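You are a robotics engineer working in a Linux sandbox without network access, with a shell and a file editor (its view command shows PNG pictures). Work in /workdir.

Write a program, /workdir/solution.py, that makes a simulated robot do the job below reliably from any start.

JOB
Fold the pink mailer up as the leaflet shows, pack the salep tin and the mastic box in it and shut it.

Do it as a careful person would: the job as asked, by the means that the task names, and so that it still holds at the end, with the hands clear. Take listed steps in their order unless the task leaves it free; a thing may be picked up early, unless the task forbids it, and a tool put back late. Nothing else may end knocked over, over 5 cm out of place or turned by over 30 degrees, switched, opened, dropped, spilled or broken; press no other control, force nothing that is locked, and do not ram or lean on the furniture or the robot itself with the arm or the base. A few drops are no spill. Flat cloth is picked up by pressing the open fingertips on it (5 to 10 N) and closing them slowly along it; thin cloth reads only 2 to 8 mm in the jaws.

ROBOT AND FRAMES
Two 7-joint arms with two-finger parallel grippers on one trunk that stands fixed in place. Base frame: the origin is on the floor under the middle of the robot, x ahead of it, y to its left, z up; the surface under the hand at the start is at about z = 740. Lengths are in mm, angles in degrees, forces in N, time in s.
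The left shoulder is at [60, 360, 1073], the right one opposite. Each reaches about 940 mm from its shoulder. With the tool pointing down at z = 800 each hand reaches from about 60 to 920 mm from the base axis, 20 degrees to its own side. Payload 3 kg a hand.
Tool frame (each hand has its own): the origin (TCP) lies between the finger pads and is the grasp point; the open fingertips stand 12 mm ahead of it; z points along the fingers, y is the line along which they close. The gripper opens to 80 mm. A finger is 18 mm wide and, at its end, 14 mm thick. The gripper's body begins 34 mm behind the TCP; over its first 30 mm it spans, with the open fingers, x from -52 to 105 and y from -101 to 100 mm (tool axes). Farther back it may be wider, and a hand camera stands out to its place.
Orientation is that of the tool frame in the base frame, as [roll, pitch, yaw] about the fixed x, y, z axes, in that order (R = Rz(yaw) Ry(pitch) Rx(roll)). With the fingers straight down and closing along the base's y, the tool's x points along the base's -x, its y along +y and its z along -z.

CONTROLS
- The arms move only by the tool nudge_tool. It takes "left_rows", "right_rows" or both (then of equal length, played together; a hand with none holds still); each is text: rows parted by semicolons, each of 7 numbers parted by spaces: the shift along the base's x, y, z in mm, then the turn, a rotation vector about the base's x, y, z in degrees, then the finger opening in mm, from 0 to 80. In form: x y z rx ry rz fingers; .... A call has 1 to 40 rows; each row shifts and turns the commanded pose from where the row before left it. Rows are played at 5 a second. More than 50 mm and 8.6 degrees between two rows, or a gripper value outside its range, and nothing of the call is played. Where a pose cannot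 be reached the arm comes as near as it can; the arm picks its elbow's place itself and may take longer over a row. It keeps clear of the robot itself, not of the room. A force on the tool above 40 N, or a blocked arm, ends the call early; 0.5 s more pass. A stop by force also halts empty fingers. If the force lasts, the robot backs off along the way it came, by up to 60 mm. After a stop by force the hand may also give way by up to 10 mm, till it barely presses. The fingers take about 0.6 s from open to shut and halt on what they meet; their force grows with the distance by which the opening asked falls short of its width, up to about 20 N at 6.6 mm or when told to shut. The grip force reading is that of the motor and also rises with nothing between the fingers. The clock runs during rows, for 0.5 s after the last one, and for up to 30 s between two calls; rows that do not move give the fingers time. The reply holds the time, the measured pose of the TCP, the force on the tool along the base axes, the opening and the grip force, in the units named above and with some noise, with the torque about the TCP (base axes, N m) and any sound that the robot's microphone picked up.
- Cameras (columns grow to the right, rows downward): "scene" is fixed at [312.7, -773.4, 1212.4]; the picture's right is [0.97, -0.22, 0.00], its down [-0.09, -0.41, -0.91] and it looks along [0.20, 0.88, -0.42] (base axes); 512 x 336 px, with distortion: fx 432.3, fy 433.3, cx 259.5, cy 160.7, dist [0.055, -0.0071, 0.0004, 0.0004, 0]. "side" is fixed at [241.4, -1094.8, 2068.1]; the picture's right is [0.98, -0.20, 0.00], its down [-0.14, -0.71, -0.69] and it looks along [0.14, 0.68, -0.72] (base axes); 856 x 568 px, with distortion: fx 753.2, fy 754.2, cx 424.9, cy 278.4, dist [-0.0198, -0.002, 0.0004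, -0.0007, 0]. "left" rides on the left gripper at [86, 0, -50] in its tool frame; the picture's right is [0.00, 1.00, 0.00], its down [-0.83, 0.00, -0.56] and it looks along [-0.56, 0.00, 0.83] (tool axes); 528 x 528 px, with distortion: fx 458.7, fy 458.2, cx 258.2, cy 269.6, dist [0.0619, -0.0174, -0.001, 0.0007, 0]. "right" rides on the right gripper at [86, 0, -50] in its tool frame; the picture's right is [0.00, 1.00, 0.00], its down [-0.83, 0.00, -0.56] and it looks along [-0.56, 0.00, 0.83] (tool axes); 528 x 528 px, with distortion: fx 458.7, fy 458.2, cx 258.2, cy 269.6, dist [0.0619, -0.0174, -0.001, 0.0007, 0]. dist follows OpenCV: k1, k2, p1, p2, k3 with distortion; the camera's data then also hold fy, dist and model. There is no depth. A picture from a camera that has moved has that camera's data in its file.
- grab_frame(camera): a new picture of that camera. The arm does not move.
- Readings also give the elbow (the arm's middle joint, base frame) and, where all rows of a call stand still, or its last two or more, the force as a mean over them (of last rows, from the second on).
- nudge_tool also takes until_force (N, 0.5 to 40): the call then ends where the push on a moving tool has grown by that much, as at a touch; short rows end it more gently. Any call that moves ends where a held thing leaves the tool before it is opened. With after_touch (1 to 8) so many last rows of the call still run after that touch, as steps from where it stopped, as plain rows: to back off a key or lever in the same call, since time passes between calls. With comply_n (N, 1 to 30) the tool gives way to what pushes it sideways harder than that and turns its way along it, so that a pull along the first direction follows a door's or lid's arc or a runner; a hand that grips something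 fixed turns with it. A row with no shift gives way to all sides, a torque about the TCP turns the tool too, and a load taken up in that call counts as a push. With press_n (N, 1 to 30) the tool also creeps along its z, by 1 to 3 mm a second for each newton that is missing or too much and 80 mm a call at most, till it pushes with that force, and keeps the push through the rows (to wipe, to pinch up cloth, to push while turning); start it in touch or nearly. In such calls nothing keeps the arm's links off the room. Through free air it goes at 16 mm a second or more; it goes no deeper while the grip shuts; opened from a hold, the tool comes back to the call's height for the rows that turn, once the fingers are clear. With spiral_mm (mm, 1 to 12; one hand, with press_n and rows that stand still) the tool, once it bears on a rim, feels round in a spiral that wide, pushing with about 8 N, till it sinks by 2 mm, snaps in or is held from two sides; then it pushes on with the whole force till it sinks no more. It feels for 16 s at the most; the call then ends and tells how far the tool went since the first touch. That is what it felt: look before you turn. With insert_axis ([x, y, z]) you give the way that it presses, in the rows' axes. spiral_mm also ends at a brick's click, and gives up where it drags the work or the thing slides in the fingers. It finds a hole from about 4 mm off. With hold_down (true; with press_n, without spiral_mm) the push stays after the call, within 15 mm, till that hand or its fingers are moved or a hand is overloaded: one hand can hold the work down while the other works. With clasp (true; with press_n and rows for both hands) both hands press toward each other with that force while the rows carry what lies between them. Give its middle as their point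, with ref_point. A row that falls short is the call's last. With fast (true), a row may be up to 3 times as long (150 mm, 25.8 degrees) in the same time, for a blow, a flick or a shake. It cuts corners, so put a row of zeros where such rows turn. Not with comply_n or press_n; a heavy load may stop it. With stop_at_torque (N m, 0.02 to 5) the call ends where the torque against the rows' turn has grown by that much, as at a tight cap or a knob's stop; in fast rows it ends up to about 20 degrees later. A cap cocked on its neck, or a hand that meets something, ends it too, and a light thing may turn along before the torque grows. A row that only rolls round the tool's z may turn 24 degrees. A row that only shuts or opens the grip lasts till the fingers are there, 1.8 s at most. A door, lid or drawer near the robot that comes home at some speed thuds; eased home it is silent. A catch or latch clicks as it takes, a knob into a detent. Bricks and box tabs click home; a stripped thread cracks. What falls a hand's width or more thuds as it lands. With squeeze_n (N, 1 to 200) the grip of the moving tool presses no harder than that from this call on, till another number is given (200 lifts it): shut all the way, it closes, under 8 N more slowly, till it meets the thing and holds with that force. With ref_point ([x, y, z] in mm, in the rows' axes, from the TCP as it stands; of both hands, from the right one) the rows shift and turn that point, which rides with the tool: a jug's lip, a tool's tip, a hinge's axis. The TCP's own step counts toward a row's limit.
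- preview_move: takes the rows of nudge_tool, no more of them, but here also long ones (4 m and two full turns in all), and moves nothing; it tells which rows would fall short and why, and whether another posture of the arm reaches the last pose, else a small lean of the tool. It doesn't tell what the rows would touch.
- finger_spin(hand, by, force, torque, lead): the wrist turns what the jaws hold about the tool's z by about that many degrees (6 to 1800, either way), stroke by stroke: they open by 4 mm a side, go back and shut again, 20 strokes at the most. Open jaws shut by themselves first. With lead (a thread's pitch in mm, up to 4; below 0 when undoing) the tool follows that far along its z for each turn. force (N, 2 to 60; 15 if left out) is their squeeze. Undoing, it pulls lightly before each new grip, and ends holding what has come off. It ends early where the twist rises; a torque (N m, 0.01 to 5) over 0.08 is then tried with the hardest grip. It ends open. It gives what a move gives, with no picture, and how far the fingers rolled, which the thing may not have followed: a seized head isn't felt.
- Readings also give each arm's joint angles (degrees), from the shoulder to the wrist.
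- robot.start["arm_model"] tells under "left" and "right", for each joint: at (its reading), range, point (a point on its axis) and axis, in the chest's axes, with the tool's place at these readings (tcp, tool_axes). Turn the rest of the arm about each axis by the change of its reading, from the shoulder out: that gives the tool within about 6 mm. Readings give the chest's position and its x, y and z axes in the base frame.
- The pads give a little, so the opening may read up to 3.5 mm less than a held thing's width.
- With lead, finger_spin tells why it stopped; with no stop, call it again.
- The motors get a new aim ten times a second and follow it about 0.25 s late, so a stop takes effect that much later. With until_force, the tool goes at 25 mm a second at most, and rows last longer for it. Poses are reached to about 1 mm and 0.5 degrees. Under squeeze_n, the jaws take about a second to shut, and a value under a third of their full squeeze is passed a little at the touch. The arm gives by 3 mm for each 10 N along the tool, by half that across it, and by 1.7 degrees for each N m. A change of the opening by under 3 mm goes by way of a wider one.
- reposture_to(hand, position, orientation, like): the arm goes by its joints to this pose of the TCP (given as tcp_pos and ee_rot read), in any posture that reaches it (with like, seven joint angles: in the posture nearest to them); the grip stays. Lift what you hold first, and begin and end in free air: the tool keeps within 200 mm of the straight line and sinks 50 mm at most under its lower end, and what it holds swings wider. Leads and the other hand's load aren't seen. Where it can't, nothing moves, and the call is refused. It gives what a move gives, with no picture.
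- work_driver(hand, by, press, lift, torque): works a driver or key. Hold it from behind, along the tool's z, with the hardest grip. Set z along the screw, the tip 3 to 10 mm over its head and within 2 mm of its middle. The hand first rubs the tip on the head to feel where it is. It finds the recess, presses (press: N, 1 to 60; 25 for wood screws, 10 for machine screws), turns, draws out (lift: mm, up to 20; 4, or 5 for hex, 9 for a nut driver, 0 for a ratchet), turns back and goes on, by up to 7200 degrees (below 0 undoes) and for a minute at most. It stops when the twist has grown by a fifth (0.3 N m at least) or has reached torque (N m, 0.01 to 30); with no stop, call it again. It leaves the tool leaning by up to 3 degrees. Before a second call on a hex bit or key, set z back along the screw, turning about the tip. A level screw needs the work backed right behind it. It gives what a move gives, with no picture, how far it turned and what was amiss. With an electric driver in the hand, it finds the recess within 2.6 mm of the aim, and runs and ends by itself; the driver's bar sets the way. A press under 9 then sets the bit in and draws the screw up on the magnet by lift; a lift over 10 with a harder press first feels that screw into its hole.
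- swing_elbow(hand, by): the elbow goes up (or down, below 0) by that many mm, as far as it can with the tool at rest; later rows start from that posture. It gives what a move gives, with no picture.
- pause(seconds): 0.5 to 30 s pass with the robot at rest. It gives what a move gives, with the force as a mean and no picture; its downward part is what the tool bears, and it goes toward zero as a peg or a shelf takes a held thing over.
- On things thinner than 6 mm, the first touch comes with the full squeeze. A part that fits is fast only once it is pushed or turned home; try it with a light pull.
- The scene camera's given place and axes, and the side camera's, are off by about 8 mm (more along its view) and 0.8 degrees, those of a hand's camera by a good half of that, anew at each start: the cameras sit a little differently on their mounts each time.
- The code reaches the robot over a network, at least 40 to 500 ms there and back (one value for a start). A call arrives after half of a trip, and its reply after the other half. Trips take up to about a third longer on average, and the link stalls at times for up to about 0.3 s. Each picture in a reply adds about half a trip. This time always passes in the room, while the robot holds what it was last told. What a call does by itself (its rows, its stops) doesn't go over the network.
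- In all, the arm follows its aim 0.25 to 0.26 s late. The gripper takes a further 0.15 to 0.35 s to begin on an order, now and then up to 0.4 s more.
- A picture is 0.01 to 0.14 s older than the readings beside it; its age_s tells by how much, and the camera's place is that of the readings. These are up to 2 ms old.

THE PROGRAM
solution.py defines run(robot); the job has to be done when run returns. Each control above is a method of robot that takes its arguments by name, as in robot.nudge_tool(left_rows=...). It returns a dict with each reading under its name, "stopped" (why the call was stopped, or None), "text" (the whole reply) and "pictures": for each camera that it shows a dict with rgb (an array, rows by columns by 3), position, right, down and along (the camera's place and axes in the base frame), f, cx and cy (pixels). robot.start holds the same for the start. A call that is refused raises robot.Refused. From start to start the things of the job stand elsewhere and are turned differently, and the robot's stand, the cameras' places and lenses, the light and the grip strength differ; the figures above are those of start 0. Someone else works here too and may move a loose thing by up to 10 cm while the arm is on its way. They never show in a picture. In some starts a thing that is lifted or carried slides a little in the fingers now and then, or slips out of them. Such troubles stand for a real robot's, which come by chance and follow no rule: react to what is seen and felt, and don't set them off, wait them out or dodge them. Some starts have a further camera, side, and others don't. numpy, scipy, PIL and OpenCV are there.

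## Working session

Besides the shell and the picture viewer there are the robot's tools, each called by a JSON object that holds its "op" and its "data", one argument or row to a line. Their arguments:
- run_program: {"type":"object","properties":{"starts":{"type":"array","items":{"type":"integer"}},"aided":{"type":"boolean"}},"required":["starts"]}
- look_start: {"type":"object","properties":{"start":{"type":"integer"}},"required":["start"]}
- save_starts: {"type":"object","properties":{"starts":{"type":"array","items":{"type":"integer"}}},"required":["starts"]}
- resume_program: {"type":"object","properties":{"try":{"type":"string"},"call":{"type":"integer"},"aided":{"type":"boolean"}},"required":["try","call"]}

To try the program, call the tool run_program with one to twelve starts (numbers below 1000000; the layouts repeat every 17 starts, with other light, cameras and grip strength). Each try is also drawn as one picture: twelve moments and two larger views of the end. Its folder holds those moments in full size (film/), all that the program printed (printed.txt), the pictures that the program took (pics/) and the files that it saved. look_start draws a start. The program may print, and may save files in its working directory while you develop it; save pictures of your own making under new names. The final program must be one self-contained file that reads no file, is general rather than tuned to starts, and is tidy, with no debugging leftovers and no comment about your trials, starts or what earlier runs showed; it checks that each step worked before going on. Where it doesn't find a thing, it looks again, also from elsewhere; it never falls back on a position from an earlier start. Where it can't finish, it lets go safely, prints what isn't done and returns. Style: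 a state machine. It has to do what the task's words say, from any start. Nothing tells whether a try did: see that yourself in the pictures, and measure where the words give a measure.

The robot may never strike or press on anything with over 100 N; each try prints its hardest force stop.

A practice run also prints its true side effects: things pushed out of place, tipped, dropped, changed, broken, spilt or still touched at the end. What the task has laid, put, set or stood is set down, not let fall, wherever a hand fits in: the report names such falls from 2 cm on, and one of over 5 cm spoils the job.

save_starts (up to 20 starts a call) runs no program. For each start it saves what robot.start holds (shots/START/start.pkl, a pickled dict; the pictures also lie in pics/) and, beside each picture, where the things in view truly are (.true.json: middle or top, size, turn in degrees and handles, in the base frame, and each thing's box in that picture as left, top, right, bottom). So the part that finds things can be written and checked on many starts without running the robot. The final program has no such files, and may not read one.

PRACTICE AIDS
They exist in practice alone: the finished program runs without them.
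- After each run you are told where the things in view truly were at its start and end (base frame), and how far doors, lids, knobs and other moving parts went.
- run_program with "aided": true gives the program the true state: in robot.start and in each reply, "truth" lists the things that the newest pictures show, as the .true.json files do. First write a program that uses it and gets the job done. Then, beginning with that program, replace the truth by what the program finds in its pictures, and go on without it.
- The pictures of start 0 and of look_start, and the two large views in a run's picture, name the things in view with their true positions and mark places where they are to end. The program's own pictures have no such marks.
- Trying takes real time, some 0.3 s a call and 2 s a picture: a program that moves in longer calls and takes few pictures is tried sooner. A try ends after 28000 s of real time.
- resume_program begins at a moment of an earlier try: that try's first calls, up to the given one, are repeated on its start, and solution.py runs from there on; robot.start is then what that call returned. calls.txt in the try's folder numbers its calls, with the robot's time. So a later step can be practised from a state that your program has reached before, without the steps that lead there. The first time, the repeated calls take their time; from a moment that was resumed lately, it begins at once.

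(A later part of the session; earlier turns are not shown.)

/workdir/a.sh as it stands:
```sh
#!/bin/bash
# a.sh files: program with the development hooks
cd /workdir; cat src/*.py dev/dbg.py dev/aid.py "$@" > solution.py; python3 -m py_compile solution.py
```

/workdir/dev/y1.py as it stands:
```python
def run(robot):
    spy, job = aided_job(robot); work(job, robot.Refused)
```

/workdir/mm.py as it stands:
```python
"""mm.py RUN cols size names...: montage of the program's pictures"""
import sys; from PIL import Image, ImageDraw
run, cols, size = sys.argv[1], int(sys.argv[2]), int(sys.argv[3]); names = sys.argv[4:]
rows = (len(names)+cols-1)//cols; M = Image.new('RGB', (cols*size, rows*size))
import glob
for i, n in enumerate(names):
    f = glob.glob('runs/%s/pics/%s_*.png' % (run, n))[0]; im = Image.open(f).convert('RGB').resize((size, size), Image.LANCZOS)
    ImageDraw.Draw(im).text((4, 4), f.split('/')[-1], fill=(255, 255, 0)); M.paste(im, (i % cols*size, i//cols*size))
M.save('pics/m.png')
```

View /workdir/pics/m.png

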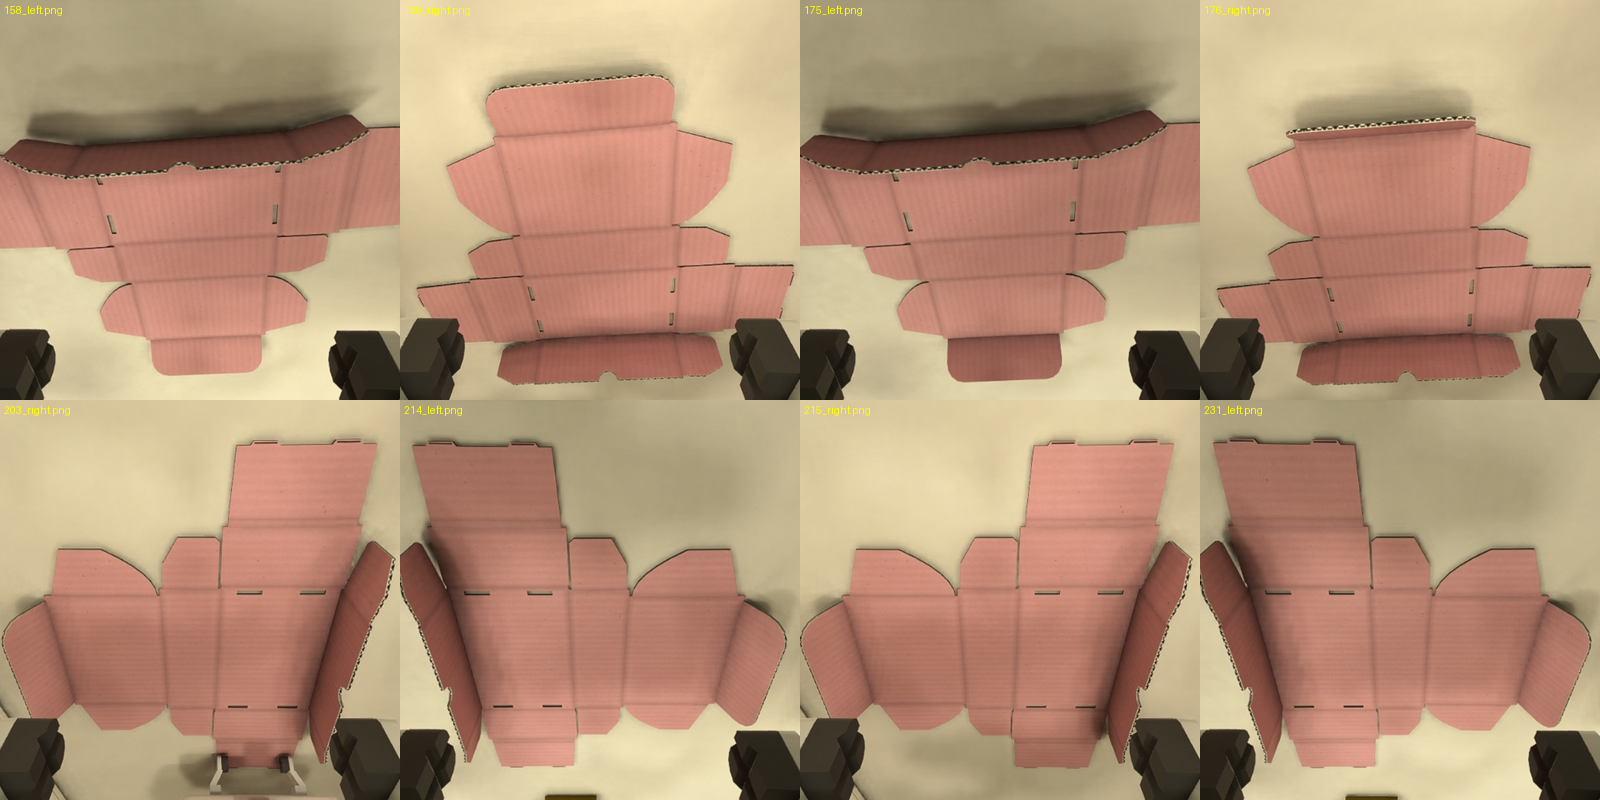

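```bash
cd /workdir && ./a.sh dev/y1.py && cat src/b_model.py
```

```text
# ---------------------------------------------------------------------------------------------- the things

CARD = 3.0
SKIN = CARD / 2
HALF_X, HALF_Y = 88.3, 56.6
FRONT, BACK, LID, TUCK = 57.6, 57.8, 109.8, 51.3
SIDE, ROLL, STRIP = 58.1, 6.7, 120.2
EAR_X, WING_X = 85.0, 77.0
ITEM_HEIGHT = 17.0
GRIP_HEIGHT = 17.0


def rotation(axis, angle):
    return cv2.Rodrigues(np.radians(angle) * axis)[0]


class Part:
    """A flat piece of a thing: its outline as it lies on the table, and the crease by which it hangs on its parent."""

    def __init__(self, outline, parent=None, crease=(0, 0), bulge=0.0):
        self.outline = np.array(outline, np.float32)
        if cv2.contourArea(self.outline, True) < 0:
            self.outline = self.outline[::-1].copy()
        self.parent, self.bulge = parent, bulge
        self.crease = vec(*crease, 0)
        self.axis = np.cross(np.sign(self.crease), (0, 0, 1))
        self.corner = self.outline.min(0) - 2
        self.raster = np.zeros(np.ceil(2 * (self.outline.max(0) + 2 - self.corner)).astype(int)[::-1], np.uint8)
        cv2.fillPoly(self.raster, [np.round(2 * (self.outline - self.corner)).astype(np.int32)], 1)

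    def contains(self, points):
        last = np.array(self.raster.shape[::-1]) - 1
        column, row = np.clip(np.round(2 * (points - self.corner)), 0, last).astype(int).T
        return self.raster[row, column] > 0

    def border(self):
        """Points along the outline, each with its outward direction."""
        for a, b in zip(self.outline, np.roll(self.outline, -1, 0)):
            length = np.linalg.norm(b - a)
            n = round(length / 4)
            for i in range(n):
                yield *(a + (b - a) * (i + 0.5) / n), 0, (b - a)[1] / length, (a - b)[0] / length, 0


class Thing:
    """A thing made of parts, and what is known of its place and of the angles of its creases."""

    def __init__(self, name, tint, width, thickness, parts):
        self.name, self.tint, self.width, self.thickness, self.parts = name, tint, width, thickness, parts
        self.frame, self.floor = None, 0.0
        self.angles = {hinge: 0.0 for hinge in list(parts)[1:]}
        self.loose, self.hints = {}, {}
        border = np.array([(i, *point) for i, part in enumerate(parts.values()) for point in part.border()])
        self.owner, self.border, self.outward = border[:, 0].astype(int), border[:, 1:4], border[:, 4:]
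        neighbour = np.array([[cv2.pointPolygonTest(part.outline, (x, y), False) > 0 for part in parts.values()]
                              for x, y, _ in self.border + 0.3 * self.outward])
        self.creased = neighbour.any(1)
        self.cut = ~self.creased & (thickness == CARD)
        bulges = np.array([part.bulge for part in parts.values()])
        self.bulge = self.creased * bulges[np.maximum(self.owner, neighbour.argmax(1))]

    @property
    def side(self):
        return LEFT if self.frame.y > 0 else RIGHT

    @property
    def flaps(self):
        """The parts on which no others hang."""
        return [hinge for hinge in self.angles if all(part.parent != hinge for part in self.parts.values())]

    @property
    def flat_corners(self):
        return cv2.convexHull(np.vstack([part.outline for part in self.parts.values()]))[:, 0]

    @property
    def state(self):
        return vec(self.frame.x, self.frame.y, self.frame.yaw, *self.angles.values())

    def adopt(self, state):
        self.frame = Frame(*state[:3])
        self.angles = dict(zip(self.angles, state[3:]))
        self.loose, self.hints = {}, {}

    def expect(self, loose, hints=None):
        """Notes the angles that some creases are about to be folded to, and where others will go along with that."""
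        self.loose, self.hints = loose, hints or {}

    def placed(self, state):
        """The rotation and the shift that bring each part from its flat outline to its place."""
        places = {'floor': (rotation(vec(0, 0, 1), state[2]), vec(*state[:2], TABLE + self.floor + self.thickness / 2))}
        for hinge, angle in zip(self.angles, state[3:]):
            part = self.parts[hinge]
            R, t = places[part.parent]
            turned = R @ rotation(part.axis, angle)
            places[hinge] = turned, t + (R - turned) @ part.crease
        return tuple(np.array(column) for column in zip(*places.values()))


def both_sides(*right_half):
    return list(right_half) + [(-x, y) for x, y in right_half[::-1]]


def make_mailer():
    front, lid, tuck = -HALF_Y - FRONT, HALF_Y + BACK, HALF_Y + BACK + LID
    roll, end = HALF_X + SIDE, HALF_X + STRIP
    notch = [(11 * sin(a), front + 11 * cos(a)) for a in range(90, 0, -30)]
    rounding = [(49.3 + 23 * cos(a), tuck + TUCK - 23 + 23 * sin(a)) for a in np.linspace(0, 90, 6)]
    parts = {'floor': Part(both_sides((HALF_X, -HALF_Y), (HALF_X, HALF_Y))),
             'front': Part(both_sides((EAR_X, -HALF_Y), (EAR_X, front), *notch), 'floor', (0, -HALF_Y)),
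             'back': Part(both_sides((EAR_X, HALF_Y), (EAR_X, lid)), 'floor', (0, HALF_Y)),
             'lid': Part(both_sides((WING_X, lid), (WING_X, tuck)), 'back', (0, lid), 0.8),
             'tuck': Part(both_sides((72.3, tuck), *rounding), 'lid', (0, tuck), 0.8)}
    ear = np.array([(EAR_X, 58.7), (133, 58.7), (137, 62.7), (137, 96), (113, 110), (EAR_X, 112.2)])
    wing = np.array([(WING_X, 117), (84, 118), (92, 121.5), (101, 128.7), (110, 138.4), (118, 149.7), (125.6, 164),
                     (125.6, 200.4), (WING_X, 217)])
    inner = [(roll + ROLL, 53.3), (end, 50.3), (end, 39), (end + 2.8, 39), (end + 2.8, 20), (end, 20)]
    for side in NAME:
        def strip(*far_half):
            return [(side * x, y) for x, y in far_half] + [(side * x, -y) for x, y in far_half[::-1]]

        parts.update({
            ('front ear', side): Part(ear * (side, -1), 'front', (side * EAR_X, 0), 0.8),
            ('back ear', side): Part(ear * (side, 1), 'back', (side * EAR_X, 0), 0.8),
            ('wing', side): Part(wing * (side, 1), 'lid', (side * WING_X, 0)),
            ('outer', side): Part(strip((HALF_X, 57.5), (roll, 57.5)), 'floor', (side * HALF_X, 0)),
            ('top', side): Part(strip((roll, 53.5), (roll + ROLL, 53.3)), ('outer', side), (side * roll, 0), 1.1),
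            ('inner', side): Part(strip(*inner), ('top', side), (side * (roll + ROLL), 0), 1.1)})
    return Thing('pink mailer', 'pink', 2 * HALF_Y, CARD, parts)


def make_item(name, tint, length, width, rounding=0.0):
    x, y = length / 2 - rounding, width / 2 - rounding / 3
    return Thing(name, tint, width, ITEM_HEIGHT, {'floor': Part(both_sides((x, -y), (x, y)))})


# ---------------------------------------------------------------------------------------------- eyes

COARSE = 4
FINGER_BOX = ((-13, 13), (-1, 28), (-34, 14))
HAND_BOXES = (((-25, 25), (-105, 105), (-100, -32)),
              ((-56, 108), (-22, 22), (-100, -44)),
              ((-50, 50), (-60, 60), (-260, -100)))


def disc(size):
    return cv2.getStructuringElement(cv2.MORPH_ELLIPSE, (size, size))


def grown(mask, size):
    return cv2.dilate(mask.astype(np.uint8), disc(size)) > 0


def sample(image, points):
    points = points.astype(np.float32).reshape(len(points), -1, 2)
    return cv2.remap(image, points[..., 0], points[..., 1], cv2.INTER_LINEAR)


class View:
    """A picture of a hand camera, freed of distortion and sorted into the colours of the three things."""

    def __init__(self, side, picture, hands):
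        self.side, self.hands = side, hands
        self.focal, self.centre = vec(picture['f'], picture['fy']), vec(picture['cx'], picture['cy'])
        self.given = np.array([picture[axis] for axis in ('right', 'down', 'along')]).T, np.array(picture['position'])
        self.axes, self.position = self.given
        K = np.array([[picture['f'], 0, picture['cx']], [0, picture['fy'], picture['cy']], [0, 0, 1]])
        rgb, dist = np.asarray(picture['rgb'], np.float32), np.array(picture['dist'], float)
        self.in_picture = cv2.undistort(np.ones(rgb.shape[:2], np.float32), K, dist) > 0.99
        red, green, blue = cv2.split(np.log(cv2.GaussianBlur(cv2.undistort(rgb, K, dist), (0, 0), 0.7) + 8))
        r, b = red - green, blue - green
        self.colours = {'pink': (r > 0.23) & (r + 1.5 * b > 0.03) & (b < 0.05),
                        'teal': (r < -0.2) & (b < 0), 'yellow': (b < -0.66) & (r < 0.5)}
        self.maps = {}

    def mounted(self, offset):
        """The camera's axes and position if it sits turned and shifted by offset from where it is said to be."""
        axes, position = self.given
        return axes @ cv2.Rodrigues(np.radians(offset[:3]))[0], position + axes @ offset[3:]

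    def project(self, points, camera=None):
        axes, position = camera or (self.axes, self.position)
        seen = (points - position) @ axes
        return self.centre + self.focal * seen[..., :2] / np.maximum(seen[..., 2:], 10)

    def rays(self, pixels):
        return np.insert((pixels - self.centre) / self.focal, 2, 1, axis=-1) @ self.axes.T

    def on_table(self, pixel, height):
        ray = self.rays(pixel)
        return self.position + ray * (TABLE + height - self.position[2]) / min(ray[2], -0.1)

    def paint(self, canvas, points, scale=1):
        corners = np.clip((self.project(points) + 0.5) / scale - 0.5, -2000, 2000)
        cv2.fillConvexPoly(canvas, cv2.convexHull((16 * corners).astype(np.int32)), 1, shift=4)

    @cached_property
    def free(self):
        """Where the picture is not hidden by a hand."""
        hidden = np.zeros(self.in_picture.shape, np.uint8)
        for side, hand in self.hands.items():
            finger = np.array(list(product(*FINGER_BOX))) + (0, hand.grip / 2, 0)
            others = [np.array(list(product(*box))) for box in HAND_BOXES] if side != self.side else []
            for corners in [finger, finger * (1, -1, 1)] + others:
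                self.paint(hidden, hand.p + hand.R.apply(corners))
        return ~grown((hidden > 0) | ~self.in_picture, 7)

    def map(self, tint):
        """The picture as +1 on the colour and -1 off it, where that can be told, and the same at a small size."""
        if tint not in self.maps:
            mask, known = self.colours[tint].astype(np.uint8), self.free
            if tint == 'pink':
                known = known & ~grown(self.colours['teal'] | self.colours['yellow'], 9)
            else:
                mask = cv2.morphologyEx(cv2.morphologyEx(mask, cv2.MORPH_OPEN, disc(2)), cv2.MORPH_CLOSE, disc(9))
                for contour in cv2.findContours(mask, cv2.RETR_EXTERNAL, cv2.CHAIN_APPROX_SIMPLE)[0]:
                    cv2.fillConvexPoly(mask, cv2.convexHull(contour), 1)
            signed = (2.0 * mask - 1).astype(np.float32)
            small = cv2.resize(np.where(known, signed, mask).astype(np.float32), None, fx=1 / COARSE, fy=1 / COARSE,
                               interpolation=cv2.INTER_AREA)
            self.maps[tint] = cv2.GaussianBlur(signed, (0, 0), 0.8), known.astype(np.float32), small
        return self.maps[tint]


class Edges:
    """The points of a thing's border at which a view should show its colour end, and by how many mm it misses them."""

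    def __init__(self, thing, state, view, reach):
        R, t = thing.placed(state)
        owner, border, outward = thing.owner, thing.border, thing.outward
        eye = np.einsum('kji,kj->ki', R, view.position - t)
        sight = eye[owner] - border
        distance, beyond, above = np.linalg.norm(sight, axis=1), (sight * outward).sum(1), sight[:, 2]
        face = np.outer(np.sign(above), (0, 0, thing.thickness / 2))
        local = border + face * np.select([thing.creased, thing.cut | (beyond < 0)], [0, 1], -1)[:, None]

        def placed(points):
            return np.einsum('nij,nj->ni', R[owner], points) + t[owner]

        def shift_to(points):
            return view.project(placed(points)) - pixels

        pixels = view.project(placed(local))
        scale = view.focal[0] / np.maximum((placed(local) - view.position) @ view.axes[:, 2], 10)
        normal = shift_to(local + np.cross(outward, (0, 0, 1)))[:, ::-1] * (1, -1)
        normal /= np.linalg.norm(normal, axis=1, keepdims=True) + 1e-9
        normal *= np.sign((shift_to(local + outward) * normal).sum(1, keepdims=True))
        cut_shows = thing.cut & ((shift_to(border - face) * normal).sum(1) > 2)
        millimetre = normal * scale[:, None]

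        behind = np.full(len(owner), np.inf)
        for probe in (1.0, 3.0):
            rays = view.rays(pixels + probe * millimetre)
            rays /= np.linalg.norm(rays, axis=1, keepdims=True)
            for i, part in enumerate(thing.parts.values()):
                along = rays @ R[i]
                depth = -eye[i, 2] / (along[:, 2] + 1e-9)
                hit = (depth > 0) & (owner != i) & part.contains(eye[i, :2] + depth[:, None] * along[:, :2])
                behind[hit] = np.minimum(behind, depth)[hit]
        signed, known, _ = view.map(thing.tint)
        self.expected = ((np.isinf(behind) | cut_shows & (behind > distance + 10))
                         & (np.abs(above) > 0.06 * distance) & (sample(known, pixels)[:, 0] > 0.9))

        steps = np.arange(-reach, reach + 0.1, 0.5)
        start = pixels + thing.bulge[:, None] * millimetre
        profile = sample(signed, start[:, None] + steps[:, None] * millimetre[:, None])
        before, after = profile[:, :-1], profile[:, 1:]
        crossing = steps[:-1] + 0.5 * before / (np.abs(before - after) + 1e-9)
        ends = np.where((before > 0) & (after <= 0), crossing, np.inf)
        self.miss = np.where(self.expected, ends[np.arange(len(ends)), np.abs(ends).argmin(1)], np.inf)
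        self.found = found = np.isfinite(self.miss)
        self.view, self.owner, self.local = view, owner[found], local[found]
        self.target = pixels[found] + self.miss[found, None] * millimetre[found]
        self.gauge = normal[found] / scale[found, None]

    def misses(self, places, camera=None):
        R, t = places
        points = np.einsum('nij,nj->ni', R[self.owner], self.local) + t[self.owner]
        return ((self.view.project(points, camera) - self.target) * self.gauge).sum(1)


def cover(thing, state, views):
    """By how many small pixels the thing, in that state, covers more of its colour than of anything else."""
    lift = vec(0, 0, thing.thickness / 2)
    solids = []
    for part, R, t in zip(thing.parts.values(), *thing.placed(state)):
        middle = part.outline @ R[:, :2].T + t
        solids.append(np.vstack([middle + R @ lift, middle - R @ lift]) if thing.thickness > CARD else middle)
    total = 0.0
    for view in views:
        small = view.map(thing.tint)[2]
        canvas = np.zeros(small.shape, np.float32)
        for solid in solids:
            view.paint(canvas, solid, COARSE)
        total += np.vdot(canvas, small)
    return total


def climb(score, state, indices, steps):
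    """Changes one entry of the state at a time, by ever smaller steps, for as long as the score grows."""
    best = score(state)
    for step in steps:
        for _ in range(8):
            before = best
            for i, change in product(indices, (step, -step)):
                trial = state + np.eye(len(state))[i] * change / (2 if i == 2 else 1)
                value = score(trial)
                if value > best:
                    state, best = trial, value
            if best == before:
                break
    return state


def swung(state, index, step):
    """The state with one crease at all the angles that it can have."""
    unit = np.eye(len(state))[index]
    return [state + by * unit for by in range(-150, 151, step) if by == 0 or -40 < state[index] + by < 125]


def least_squares_step(misses, values, prior, spread):
    """One Gauss-Newton step that gives little weight to far misses and keeps the values near their prior."""
    now = misses(values)
    if len(now) < 8:
        return values
    slopes = np.array([misses(values + 0.01 * unit) - now for unit in np.eye(len(values))]).T / 0.01
    weights = 0.5 / (1 + (now / max(0.7, 1.5 * np.median(np.abs(now)))) ** 2)
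    matrix = slopes.T @ (slopes * weights[:, None]) + np.diag(spread ** -2.0)
    return values - np.linalg.solve(matrix, slopes.T @ (weights * now) + (values - prior) / spread ** 2)


class Eyes:
    """Fits the models of the things to views: first roughly by area, then finely by their edges."""

    def __init__(self):
        self.offsets = dict.fromkeys(NAME, np.zeros(6))
        self.calibrated = False

    def tolerance(self, thing):
        """How far from its expected place an edge of the thing may be seen."""
        if not self.calibrated:
            return 12.0
        return 1.5 if thing.thickness == CARD else 3.5

    def view(self, side, picture, hands):
        view = View(side, picture, hands)
        if self.calibrated:
            view.axes, view.position = view.mounted(self.offsets[side])
        return view

    def fit(self, thing, state, views, spread, margins=(6, 3, 1.5, 1)):
        free, prior, state = spread > 0, state, state.copy()
        for margin in margins:
            edges = [Edges(thing, state, view, self.tolerance(thing) + margin) for view in views]

            def misses(values):
                state[free] = values
                places = thing.placed(state)
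                return np.concatenate([edge.misses(places) for edge in edges])

            for _ in range(2):
                state[free] = least_squares_step(misses, state[free], prior[free], spread[free])
        return state

    def agreement(self, thing, state, views, among=True):
        """How many of the border's points are where the views show them, and how many should be."""
        edges = [Edges(thing, state, view, self.tolerance(thing)) for view in views]
        return sum(np.sum(edge.found & among) for edge in edges), sum(np.sum(edge.expected & among) for edge in edges)

    def accept(self, thing, state, views, least):
        """Takes the state as true if the views bear out most of its border, and at least this share of all."""
        agreeing, expected = self.agreement(thing, state, views)
        if agreeing < max(0.65 * expected, least * np.sum(~thing.creased)):
            return False
        thing.adopt(state)
        return True

    def blobs(self, thing, views):
        """The places of the largest patches of the thing's colour."""
        for view in views:
            _, _, stats, centres = cv2.connectedComponentsWithStats((view.map(thing.tint)[2] > 0).astype(np.uint8))
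            for k in np.argsort(-stats[1:, cv2.CC_STAT_AREA])[:2] + 1:
                if stats[k, cv2.CC_STAT_AREA] > 20:
                    yield view.on_table(COARSE * (centres[k] + 0.5), thing.floor + thing.thickness)

    def find(self, thing, views):
        """Searches the views for a thing, wherever it is, with its creases as they were last seen."""
        def score(state):
            return cover(thing, state, views)

        thing.floor = 0.0
        angles, middle = vec(*thing.angles.values()), thing.flat_corners.mean(0)
        guesses = [climb(score, vec(*(spot - Frame(0, 0, yaw).along(*middle))[:2], yaw, *angles), range(3), (30,))
                   for spot in self.blobs(thing, views) for yaw in range(0, 360 if thing.angles else 180, 30)]
        if not guesses:
            return False
        best = sorted(guesses, key=score)[-4:]
        state = max((climb(score, guess, range(3), (16, 8, 4, 2)) for guess in best), key=score)
        return self.accept(thing, self.fit(thing, state, views, vec(30, 30, 30, *0 * angles)), views, 0.5)

    def rethink(self, thing, state, views, flap):
        """Where the views belie the cut edge of a flap, tries that flap at all angles."""
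        i = list(thing.parts).index(flap)
        rim = thing.cut & (thing.owner == i)

        def belied(trial):
            agreeing, expected = self.agreement(thing, trial, views, rim)
            return expected - agreeing > max(5, 0.5 * expected)

        def merit(trial):
            agreeing, expected = self.agreement(thing, trial, views, rim)
            return cover(thing, trial, views) + 3 * agreeing - expected - 0.1 * np.abs(trial - state).sum()

        return max(swung(state, 2 + i, 3), key=merit) if belied(state) else state

    def follow(self, thing, views):
        """Measures a thing that is near where it was, with the creases that have been worked on at any angle."""
        old = thing.state
        new = vec(*old[:3], *{**thing.angles, **thing.hints, **thing.loose}.values())
        loose = [3 + i for i, hinge in enumerate(thing.angles) if hinge in thing.loose]

        def score(state):
            return cover(thing, state, views) - 0.2 * np.abs(state - new).sum()

        state = climb(score, new, range(3), (16, 8, 4))
        if loose:
            state = max((vec(*state[:3], *(old + k * (new - old))[3:]) for k in np.linspace(0, 1, 6)), key=score)
        for i in loose:
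            state = max(swung(state, i, 10), key=score)
        for _ in range(2):
            state = climb(score, state, [0, 1, 2] + loose, (12, 6, 3, 1.5))
            R, t = thing.placed(state)
            lying = (R[1:, 2, 2] > cos(1)) & (t[1:, 2] < t[0, 2] + 1)
            spread = vec(30, 30, 30, *np.where(lying, 0, 1.5))
            spread[loose] = 6
            state = fitted = self.fit(thing, state, views, spread)
            for flap in thing.flaps if self.calibrated else ():
                state = self.rethink(thing, state, views, flap)
            if np.abs(state - fitted).max() < 10:
                break
            new += state - fitted
        return self.accept(thing, self.fit(thing, state, views, spread, (1, 1)), views, 0.15)

    def calibrate(self, thing, views):
        """Fits the place of the flat blank together with the offsets of both cameras."""
        state = vec(*thing.state[:3], *np.zeros(len(thing.angles)))
        state = climb(lambda trial: cover(thing, trial, views), state, range(3), (16, 8, 4, 2))
        values = prior = vec(*state[:3], *np.zeros(12))
        spread = vec(30, 30, 30, *[1, 1, 1, 6, 6, 6] * 2)
        for reach in (14, 12, 8, 5, 3, 2, 2):
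            edges = [Edges(thing, state, view, reach) for view in views]

            def misses(values):
                state[:3] = values[:3]
                self.offsets = dict(zip(NAME, values[3:].reshape(2, 6)))
                places = thing.placed(state)
                return np.concatenate([e.misses(places, e.view.mounted(self.offsets[e.view.side])) for e in edges])

            for _ in range(2):
                values = least_squares_step(misses, values, prior, spread)
            misses(values)
            for view in views:
                view.axes, view.position = view.mounted(self.offsets[view.side])
        self.calibrated = True
        self.calibrated = self.accept(thing, state, views, 1.0)
```

{"op": "run_program", "data": {
  "starts": [221,225],
  "aided": true
}}

```text
start 221: the program ran to its end; ended at 1095 s after 510 calls; force stops 1, the hardest at 40 N; side effects: none; picture: runs/062_start221/film.png
truly, at the start (base frame, mm): pink mailer middle [422.0, 156.0, 741.0], turned -135.0 degrees; salep tin middle [363.0, 364.0, 748.0], turned -112.0 degrees; pink mailer inside top [425.0, 153.0, 743.0], turned -135.0 degrees; mastic box middle [492.0, -273.0, 748.0], turned 178.0 degrees; pink mailer left inner wall middle [551.0, 284.0, 741.0], turned to 0.0 degrees (shut 90.0, open 0.0); pink mailer left wall top middle [528.0, 261.0, 741.0], turned to 0.0 degrees (shut 90.0, open 0.0); pink mailer left front ear middle [440.0, 293.0, 741.0], turned to -0.0 degrees (shut 90.0, open 0.0); pink mailer left outer wall middle [505.0, 239.0, 741.0], turned to -0.0 degrees (shut 90.0, open 0.0); pink mailer left back ear middle [559.0, 173.0, 741.0], turned to 0.0 degrees (shut 90.0, open 0.0); pink mailer front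 wall middle [362.0, 216.0, 741.0], turned to 0.0 degrees (shut 90.0, open 0.0); pink mailer tuck flap middle [598.0, -21.0, 741.0], turned to -0.0 degrees (shut 90.0, open 0.0); pink mailer back wall middle [482.0, 95.0, 741.0], turned to -0.0 degrees (shut 90.0, open 0.0); pink mailer left lid wing middle [612.0, 104.0, 741.0], turned to 0.0 degrees (shut 90.0, open 0.0); pink mailer right lid wing middle [472.0, -34.0, 741.0], turned to 0.0 degrees (shut 90.0, open 0.0); pink mailer lid middle [541.0, 36.0, 741.0], turned to -0.0 degrees (shut 90.0, open 0.0); mailer leaflet middle [892.0, 56.0, 873.0], turned -81.0 degrees
truly, at the end (base frame, mm): pink mailer middle [496.0, -62.0, 741.0], turned -93.0 degrees; salep tin middle [502.0, -28.0, 751.0], turned -3.0 degrees; pink mailer inside top [500.0, -62.0, 743.0], turned -93.0 degrees; mastic box middle [497.0, -85.0, 751.0], turned 177.0 degrees; pink mailer right wall top middle [492.0, -147.0, 800.0], turned to 80.6 degrees (shut 90.0, open 0.0); pink mailer right back ear middle [523.0, -148.0, 769.0], turned to 89.5 degrees (shut 90.0, open 0.0); pink mailer right outer wall middle [492.0, -150.0, 771.0], turned to 89.6 degrees (shut 90.0, open 0.0); pink mailer right inner wall middle [492.0, -143.0, 772.0], turned to 98.6 degrees (shut 90.0, open 0.0); pink mailer right lid wing middle [493.0, -138.0, 776.0], turned to 91.0 degrees (shut 90.0, open 0.0); pink mailer right front ear middle [458.0, -145.0, 771.0], turned to 89.5 degrees (shut 90.0, open 0.0); pink mailer lid middle [496.0, -62.0, 797.0], turned to 91.1 degrees (shut 90.0, open 0.0); pink mailer back wall middle [552.0, -64.0, 771.0], turned to 91.3 degrees (shut 90.0, open 0.0); pink mailer tuck flap middle [442.0, -59.0, 769.0], turned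 to 88.4 degrees (shut 90.0, open 0.0); pink mailer front wall middle [438.0, -59.0, 770.0], turned to 85.8 degrees (shut 90.0, open 0.0); pink mailer left wall top middle [501.0, 24.0, 800.0], turned to 86.7 degrees (shut 90.0, open 0.0); pink mailer left outer wall middle [501.0, 27.0, 771.0], turned to 89.5 degrees (shut 90.0, open 0.0)
truly, parts that move: pink mailer left inner wall turns from 90 (shut) to 0 (open) degrees: 0 at the start, -1.3 to 119.2 on the way, 92.5 at the end; pink mailer left wall top turns from 90 (shut) to 0 (open) degrees: 0 at the start, -0.3 to 98.2 on the way, 86.7 at the end; pink mailer left front ear turns from 90 (shut) to 0 (open) degrees: -0 at the start, -26.1 to 144.6 on the way, 89.5 at the end; pink mailer left outer wall turns from 90 (shut) to 0 (open) degrees: -0 at the start, -0.3 to 90.4 on the way, 89.5 at the end; pink mailer left back ear turns from 90 (shut) to 0 (open) degrees: 0 at the start, -29 to 142.4 on the way, 89.5 at the end; pink mailer front wall turns from 90 (shut) to 0 (open) degrees: 0 at the start, 0 to 147.6 on the way, 85.8 at the end; pink mailer tuck flap turns from 90 (shut) to 0 (open) degrees: -0 at the start, -25 to 118.7 on the way, 88.4 at the end; pink mailer back wall turns from 90 (shut) to 0 (open) degrees: -0 at the start, -0.1 to 148.6 on the way, 91.3 at the end
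Could not turn the blank into place: a hand could not get along its way.
The mailer is folded, packed and shut.

start 225: the program ran to its end; ended at 1083 s after 485 calls; force stops 0; side effects: none; picture: runs/062_start225/film.png
truly, at the start (base frame, mm): pink mailer middle [564.0, 6.0, 741.0], turned -46.0 degrees; salep tin middle [504.0, 283.0, 748.0], turned -65.0 degrees; pink mailer inside top [567.0, 9.0, 743.0], turned -46.0 degrees; mastic box middle [443.0, -235.0, 748.0], turned 41.0 degrees; pink mailer right front ear middle [580.0, -131.0, 741.0], turned to -0.0 degrees (shut 90.0, open 0.0); pink mailer front wall middle [503.0, -53.0, 741.0], turned to 0.0 degrees (shut 90.0, open 0.0); pink mailer right outer wall middle [646.0, -78.0, 741.0], turned to -0.0 degrees (shut 90.0, open 0.0); pink mailer right wall top middle [668.0, -101.0, 741.0], turned to 0.0 degrees (shut 90.0, open 0.0); pink mailer right inner wall middle [691.0, -123.0, 741.0], turned to 0.0 degrees (shut 90.0, open 0.0); pink mailer left back ear middle [547.0, 144.0, 741.0], turned to 0.0 degrees (shut 90.0, open 0.0); pink mailer left wall top middle [459.0, 114.0, 741.0], turned to 0.0 degrees (shut 90.0, open 0.0); pink mailer left front ear middle [427.0, 26.0, 741.0], turned to -0.0 degrees (shut 90.0, open 0.0); pink mailer left inner wall middle [437.0, 136.0, 741.0], turned to 0.0 degrees (shut 90.0, open 0.0); pink mailer left lid wing middle [617.0, 196.0, 741.0], turned to 0.0 degrees (shut 90.0, open 0.0); pink mailer left outer wall middle [482.0, 90.0, 741.0], turned to -0.0 degrees (shut 90.0, open 0.0); pink mailer right back ear middle [701.0, -13.0, 741.0], turned to 0.0 degrees (shut 90.0, open 0.0)
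truly, at the end (base frame, mm): pink mailer middle [497.0, 60.0, 741.0], turned -89.0 degrees; salep tin middle [503.0, 93.0, 751.0], turned 1.0 degrees; pink mailer inside top [501.0, 60.0, 743.0], turned -89.0 degrees; mastic box middle [502.0, 39.0, 751.0], turned 1.0 degrees; pink mailer left wall top middle [495.0, 145.0, 800.0], turned to 88.8 degrees (shut 90.0, open 0.0); pink mailer left outer wall middle [495.0, 149.0, 771.0], turned to 89.5 degrees (shut 90.0, open 0.0); pink mailer left back ear middle [526.0, 146.0, 769.0], turned to 89.5 degrees (shut 90.0, open 0.0); pink mailer left lid wing middle [496.0, 137.0, 776.0], turned to 90.4 degrees (shut 90.0, open 0.0); pink mailer left inner wall middle [495.0, 142.0, 771.0], turned to 90.5 degrees (shut 90.0, open 0.0); pink mailer left front ear middle [462.0, 145.0, 771.0], turned to 89.5 degrees (shut 90.0, open 0.0); pink mailer lid middle [497.0, 60.0, 797.0], turned to 91.1 degrees (shut 90.0, open 0.0); pink mailer back wall middle [553.0, 61.0, 771.0], turned to 91.3 degrees (shut 90.0, open 0.0); pink mailer tuck flap middle [443.0, 59.0, 769.0], turned to 88.4 degrees (shut 90.0, open 0.0); pink mailer front wall middle [439.0, 59.0, 770.0], turned to 86.3 degrees (shut 90.0, open 0.0); pink mailer right wall top middle [499.0, -25.0, 800.0], turned to 85.6 degrees (shut 90.0, open 0.0); pink mailer right outer wall middle [499.0, -28.0, 771.0], turned to 89.5 degrees (shut 90.0, open 0.0)
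truly, parts that move: pink mailer right front ear turns from 90 (shut) to 0 (open) degrees: -0 at the start, -27.9 to 144.4 on the way, 89.5 at the end; pink mailer front wall turns from 90 (shut) to 0 (open) degrees: 0 at the start, 0 to 148.6 on the way, 86.3 at the end; pink mailer right outer wall turns from 90 (shut) to 0 (open) degrees: -0 at the start, -0.3 to 90.4 on the way, 89.5 at the end; pink mailer right wall top turns from 90 (shut) to 0 (open) degrees: 0 at the start, -0.4 to 98.2 on the way, 85.6 at the end; pink mailer right inner wall turns from 90 (shut) to 0 (open) degrees: 0 at the start, -1.6 to 111.6 on the way, 93.7 at the end; pink mailer left back ear turns from 90 (shut) to 0 (open) degrees: 0 at the start, -28 to 142.8 on the way, 89.5 at the end; pink mailer left wall top turns from 90 (shut) to 0 (open) degrees: 0 at the start, -0.7 to 97.7 on the way, 88.8 at the end; pink mailer left front ear turns from 90 (shut) to 0 (open) degrees: -0 at the start, -27.9 to 143.7 on the way, 89.5 at the end
The mailer is folded, packed and shut.
```

```bash
cd /workdir && cp old/solution_061.py solution.py; grep -E "slide|SETBACK|retreat" runs/062_start221/log.txt | cut -c1-420 | head -30; echo; grep -E "raise_back" runs/062_start221/log.txt | cut -c1-330
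```

```text
#22 slide:982 t=34 L[-109.5 -56.0 134.9] f[-0.0 0.4 0.0] g0.0 R[112.0 54.8 135.5] f[0.4 -0.2 0.5] g0.0 |  | m 422 156 741 y-135 t0 
#23 slide:983 t=37 L[-109.0 -55.5 17.4] f[0.2 -0.2 -0.5] g0.0 R[113.7 54.0 17.6] f[0.4 -0.4 0.1] g0.0 |  | m 422 156 741 y-135 t0 
#24 slide:984 t=39 L[-109.1 -55.6 15.4] f[0.2 -0.8 4.7] g0.0 R[113.9 53.8 15.3] f[0.9 -1.3 4.2] g0.0 |  | m 422 156 741 y-135 t0 
#25 slide:987 t=42 L[-112.9 -44.6 15.4] f[-0.4 0.0 -0.5] g14.0 R[114.7 53.4 15.4] f[0.1 0.2 1.2] g0.0 |  | m 435 142 742 y-140 t0 stopped in row 15 (left hand): the force on the tool passed its limit at 40 N (the readings are from after the stop); the commanded pose is now the measured one
SETBACK a hand could not get along its way
#26 retreat:857 t=44 L[-109.6 -48.9 15.4] f[-0.2 -0.6 -0.4] g32.2 |  | m 438 142 742 y-141 t0 
#27 retreat:859 t=46 L[-109.5 -49.2 89.2] f[0.6 -0.2 0.2] g32.2 |  | m 438 142 742 y-141 t0 
#29 retreat:857 t=50 R[114.7 54.8 15.5] f[-0.9 -0.8 -0.7] g29.8 |  | m 437 142 742 y-141 t0 
#30 retreat:859 t=52 R[114.2 55.3 88.5] f[0.0 -0.3 -0.5] g29.8 |  | m 437 142 742 y-141 t0 
#40 slide:982 t=65 L[-110.2 -57.0 135.0] f[0.5 -0.0 0.1] g0.0 R[113.2 56.9 134.5] f[0.7 -0.1 0.5] g0.0 |  | m 437 142 742 y-141 t0 
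#41 slide:983 t=68 L[-111.5 -55.3 16.3] f[0.6 0.6 0.2] g0.0 R[114.7 53.8 17.6] f[-0.1 -0.7 -0.1] g0.0 |  | m 437 142 742 y-141 t0 
#42 slide:984 t=70 L[-111.4 -55.5 15.4] f[0.5 -0.9 5.5] g0.0 R[114.7 53.8 15.3] f[1.2 0.7 4.8] g0.0 |  | m 437 142 741 y-141 t0 
#43 slide:987 t=78 L[-119.7 -28.0 15.2] f[-1.3 -2.0 4.0] g0.0 R[116.0 58.4 15.2] f[0.1 0.3 3.6] g0.0 |  | m 481 103 741 y-157 t0 
#44 slide:987 t=87 L[-122.8 -16.2 15.2] f[0.5 -2.8 4.0] g0.0 R[116.5 59.4 15.1] f[2.4 -0.5 5.7] g0.0 |  | m 536 60 741 y-176 t0 
#45 slide:990 t=88 L[-122.8 -15.7 123.7] f[-0.1 -0.5 -0.4] g0.0 R[118.2 59.6 123.4] f[-1.3 0.6 -0.1] g0.0 |  | m 536 60 742 y-176 t0 
#505 retreat:857 t=1086 L[-174.0 50.5 299.8] f[0.1 0.0 -0.1] g79.8 | lfe=90 rfe=90 lbe=90 rbe=90 lo=90 lt=87 li=92 ro=90 rt=81 ri=99 lw=92 rw=91 | m 496 -62 741 y-93 t0 
#506 retreat:859 t=1088 L[-181.6 53.3 373.4] f[0.3 0.2 0.0] g79.8 | F=86 B=91 LID=91 T=88 rfe=90 rbe=90 lt=87 ro=90 rt=81 ri=99 lw=92 rw=91 | m 496 -62 741 y-93 t0 
#508 retreat:857 t=1091 R[165.9 72.0 300.2] f[0.7 0.9 -0.4] g80.2 | F=86 B=91 LID=91 T=88 rfe=90 rbe=90 lo=90 lt=87 ro=90 rt=81 ri=99 rw=91 | m 496 -62 741 y-93 t0 
#509 retreat:859 t=1093 R[172.2 72.0 374.0] f[-0.3 1.3 -0.2] g80.2 | LID=91 lfe=90 rfe=90 lbe=90 rbe=90 lo=90 lt=87 li=92 ro=90 rt=81 ri=99 rw=91 | m 496 -62 741 y-93 t0 

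#153 raise_back:1112 t=297 R[-27.5 262.6 87.5] f[-0.6 1.0 -0.3] g40.1 | F=88 T=60 lfe=-11 | m 536 60 742 y-176 t0 
#154 raise_back:1113 t=298 R[-27.1 244.8 46.2] f[-0.3 -0.6 0.1] g40.1 | F=88 T=60 | m 536 60 742 y-176 t0 
#155 raise_back:1114 t=300 R[-27.2 244.7 46.7] f[-1.6 -0.6 1.5] g2.3 | F=87 T=66 | m 536 60 741 y-176 t0 
#156 raise_back:1116 t=306 R[-26.9 223.2 51.2] f[-0.2 0.0 2.5] g2.3 | T=91 | m 490 -60 742 y-90 t0 
#163 raise_back:1122 t=323 R[-27.9 -99.8 147.3] f[-3.7 1.2 2.1] g2.3 | F=87 B=136 LID=10 T=-25 lfe=-11 rfe=-11 lbe=-1 | m 489 -61 742 y-90 t0 
#164 raise_back:1123 t=330  | F=87 B=136 LID=10 T=-25 lfe=-11 rfe=-11 lbe=-2 | m 490 -61 742 y-90 t0 
#165 raise_back:1124 t=333 R[-27.7 93.7 216.0] f[0.5 0.2 -0.3] g2.3 | F=87 B=79 LID=2 T=1 lfe=-11 lbe=-1 rbe=-1 | m 490 -61 742 y-90 t0 
#166 raise_back:1125 t=335 R[-27.8 93.9 215.6] f[0.4 -0.3 -0.6] g49.9 | F=87 B=77 LID=1 T=2 lfe=-11 lbe=-1 rbe=-1 | m 490 -61 742 y-90 t0 
#167 raise_back:1126 t=337 R[171.4 94.4 255.4] f[0.8 0.3 -0.2] g49.9 | F=87 B=77 LID=1 T=2 lfe=-11 lbe=-1 rbe=-1 | m 490 -61 742 y-90 t0 
EYES raise_back follow pink m True 243/253 0.4s d -0.7 -0.7 0.0 |
```

```bash
cd /workdir && sed -n 138,170p runs/061_start221/calls.txt | tr '\n' ';'; echo; for r in runs/060_start108 runs/060_start114 runs/060_start115 runs/062_start225; do echo $r; grep -E "raise_back" $r/log.txt | cut -c1-250 | sed -n 3,12p; done
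```

```text
138 272.0 s nudge_tool;139 274.1 s nudge_tool;140 275.7 s nudge_tool;141 278.4 s nudge_tool;142 280.3 s nudge_tool;143 280.4 s grab_frame;144 280.7 s grab_frame;145 282.7 s nudge_tool;146 286.1 s nudge_tool;147 287.6 s nudge_tool;148 289.4 s nudge_tool;149 295.1 s nudge_tool;150 296.2 s nudge_tool;151 298.6 s nudge_tool;152 300.9 s nudge_tool;153 302.8 s nudge_tool;154 304.4 s nudge_tool;155 305.9 s nudge_tool;156 308.4 s nudge_tool;157 310.3 s nudge_tool;158 311.9 s nudge_tool;159 313.4 s nudge_tool;160 314.9 s nudge_tool;161 319.1 s nudge_tool;162 325.8 s pause;163 329.5 s nudge_tool;164 331.3 s nudge_tool;165 333.2 s nudge_tool;166 334.7 s nudge_tool;167 336.4 s nudge_tool;168 336.6 s grab_frame;169 338.3 s nudge_tool;170 340.2 s nudge_tool;
runs/060_start108
#133 raise_back:1112 t=253 R[-30.2 243.4 46.4] f[0.9 0.1 1.8] g2.5 | F=88 T=67 | m 538 46 742 y178 t0 
#134 raise_back:1114 t=259 R[-29.5 223.3 50.4] f[0.5 0.3 1.8] g2.4 | T=91 | m 489 -62 742 y-90 t0 
#141 raise_back:1120 t=275 R[-31.3 -100.0 147.6] f[3.1 -1.9 3.1] g2.4 | F=87 B=135 LID=10 T=-25 lfe=-12 rfe=-12 | m 489 -63 742 y-90 t0 
#142 raise_back:1121 t=282  | F=87 B=135 LID=10 T=-25 lfe=-12 rfe=-12 lbe=-1 | m 489 -63 742 y-90 t0 
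#143 raise_back:1122 t=285 R[-30.5 92.3 215.4] f[0.7 1.3 2.6] g2.4 | F=87 B=79 LID=2 lfe=-12 lbe=-1 rbe=-1 | m 489 -63 742 y-90 t0 
#144 raise_back:1123 t=287 R[-31.1 91.1 213.9] f[0.6 -0.4 0.3] g50.3 | F=87 B=77 LID=1 lfe=-12 lbe=-1 rbe=-1 | m 489 -63 742 y-90 t0 
#145 raise_back:1124 t=290 R[167.3 95.1 255.3] f[0.7 0.6 -0.5] g50.3 | F=87 B=77 LID=1 lfe=-12 lbe=-1 rbe=-1 | m 489 -63 742 y-90 t0 
EYES raise_back follow pink m True 266/271 0.2s d 0.3 1.3 0.2 |
runs/060_start114
#136 raise_back:1112 t=259 R[-29.2 244.6 47.0] f[-0.2 0.4 2.7] g2.5 | T=66 lfe=-12 | m 529 45 742 y-173 t0 
#137 raise_back:1114 t=264 R[-29.8 223.0 51.6] f[-1.2 -0.7 4.4] g2.5 | T=91 | m 490 -60 742 y-90 t0 
#145 raise_back:1120 t=282 R[-29.9 -101.1 147.4] f[-0.2 -0.7 3.3] g2.5 | F=87 B=135 LID=10 T=-26 lfe=-12 rfe=-12 | m 490 -60 742 y-90 t0 
#146 raise_back:1121 t=288  | F=87 B=136 LID=10 T=-26 lfe=-12 rfe=-12 lbe=-2 | m 490 -60 741 y-90 t0 
#147 raise_back:1122 t=292 R[-29.8 91.7 216.9] f[-1.0 0.5 4.9] g2.5 | F=87 B=79 LID=2 lfe=-12 lbe=-1 rbe=-1 | m 490 -60 741 y-90 t0 
#148 raise_back:1123 t=294 R[-29.9 91.8 216.9] f[0.2 0.3 -1.1] g50.5 | F=87 B=77 LID=1 lfe=-12 lbe=-1 rbe=-1 | m 490 -60 742 y-90 t0 
#149 raise_back:1124 t=296 R[174.1 91.1 254.7] f[-0.3 0.5 0.0] g50.5 | F=87 B=77 LID=1 lfe=-12 lbe=-1 rbe=-1 | m 490 -60 742 y-90 t0 
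EYES raise_back follow pink m True 256/262 0.3s d 0.7 1.0 -0.0 |
runs/060_start115
#175 raise_back:1112 t=318 R[-27.8 244.5 46.8] f[-0.5 -0.7 1.3] g2.4 | F=88 T=66 | m 574 45 742 y-175 t0 
#176 raise_back:1114 t=324 R[-27.4 223.0 51.2] f[-0.3 -0.4 1.8] g2.4 | T=91 | m 499 -59 742 y-90 t0 
#182 raise_back:1120 t=338 R[-28.7 -99.1 148.6] f[-2.0 -0.6 2.7] g2.4 | F=87 B=135 LID=9 T=-24 lfe=-12 rfe=-12 | m 498 -60 742 y-90 t0 
#183 raise_back:1121 t=345  | F=87 B=135 LID=9 T=-24 lfe=-12 rfe=-12 lbe=-1 | m 499 -60 741 y-90 t0 
#184 raise_back:1122 t=349 R[-27.3 91.7 217.0] f[-2.8 1.3 4.3] g2.4 | F=87 B=79 LID=2 lfe=-12 lbe=-1 rbe=-1 lo=-1 | m 500 -60 742 y-90 t0 
#185 raise_back:1123 t=351 R[-27.1 91.9 217.3] f[0.3 0.2 -0.8] g49.6 | F=87 B=77 LID=1 lfe=-12 lbe=-1 rbe=-1 lo=-1 | m 500 -60 742 y-90 t0 
#186 raise_back:1124 t=353 R[172.7 92.1 254.4] f[0.4 0.3 -1.0] g49.6 | F=87 B=77 LID=1 lfe=-12 lbe=-1 rbe=-1 | m 500 -60 742 y-90 t0 
EYES raise_back follow pink m True 253/259 0.3s d -1.2 -0.3 0.0 |
runs/062_start225
#144 raise_back:1114 t=288 L[28.5 246.1 46.9] f[-0.9 -0.7 2.6] g2.3 | F=88 T=65 | m 566 -48 742 y-2 t0 
#145 raise_back:1116 t=294 L[27.4 223.7 51.9] f[-0.8 -1.3 6.3] g2.3 | T=91 | m 488 59 742 y-90 t0 
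#153 raise_back:1122 t=312 L[27.4 -100.0 147.9] f[0.3 -5.4 4.7] g2.3 | F=87 B=134 LID=11 T=-26 lfe=-12 rfe=-12 | m 490 60 741 y-90 t0 
#154 raise_back:1123 t=319  | F=87 B=135 LID=11 T=-26 lfe=-12 rfe=-12 | m 490 60 741 y-90 t0 
#155 raise_back:1124 t=323 L[26.5 88.9 217.1] f[2.2 1.2 4.8] g2.3 | F=87 B=80 LID=2 rfe=-12 | m 492 59 742 y-90 t0 
#156 raise_back:1125 t=325 L[26.8 90.1 217.3] f[-1.2 0.3 -0.4] g50.4 | F=87 B=76 LID=1 rfe=-12 | m 491 59 742 y-90 t0 
#157 raise_back:1126 t=327 L[-178.3 89.4 256.3] f[-0.8 0.8 0.4] g50.4 | F=87 B=76 LID=1 rfe=-12 | m 491 59 742 y-90 t0 
EYES raise_back follow pink m True 253/259 0.3s d -0.7 -0.2 -0.2 |
```

```bash
cd /workdir && ls runs/061_start225/pics/*.png | tail -22 | xargs -n1 basename | tr '\n' ' '; python3 mm.py 061_start225 4 400 $(ls runs/061_start225/pics/*.png | tail -12 | xargs -n1 basename | cut -d_ -f1)
```

```text
409_left.png 410_right.png 426_right.png 443_left.png 444_right.png 447_left.png 449_left.png 457_right.png 459_left.png 468_left.png 469_right.png 473_left.png 479_right.png 481_right.png 488_left.png 490_right.png 497_left.png 498_right.png 501_right.png 517_left.png 549_left.png 550_right.png 
```

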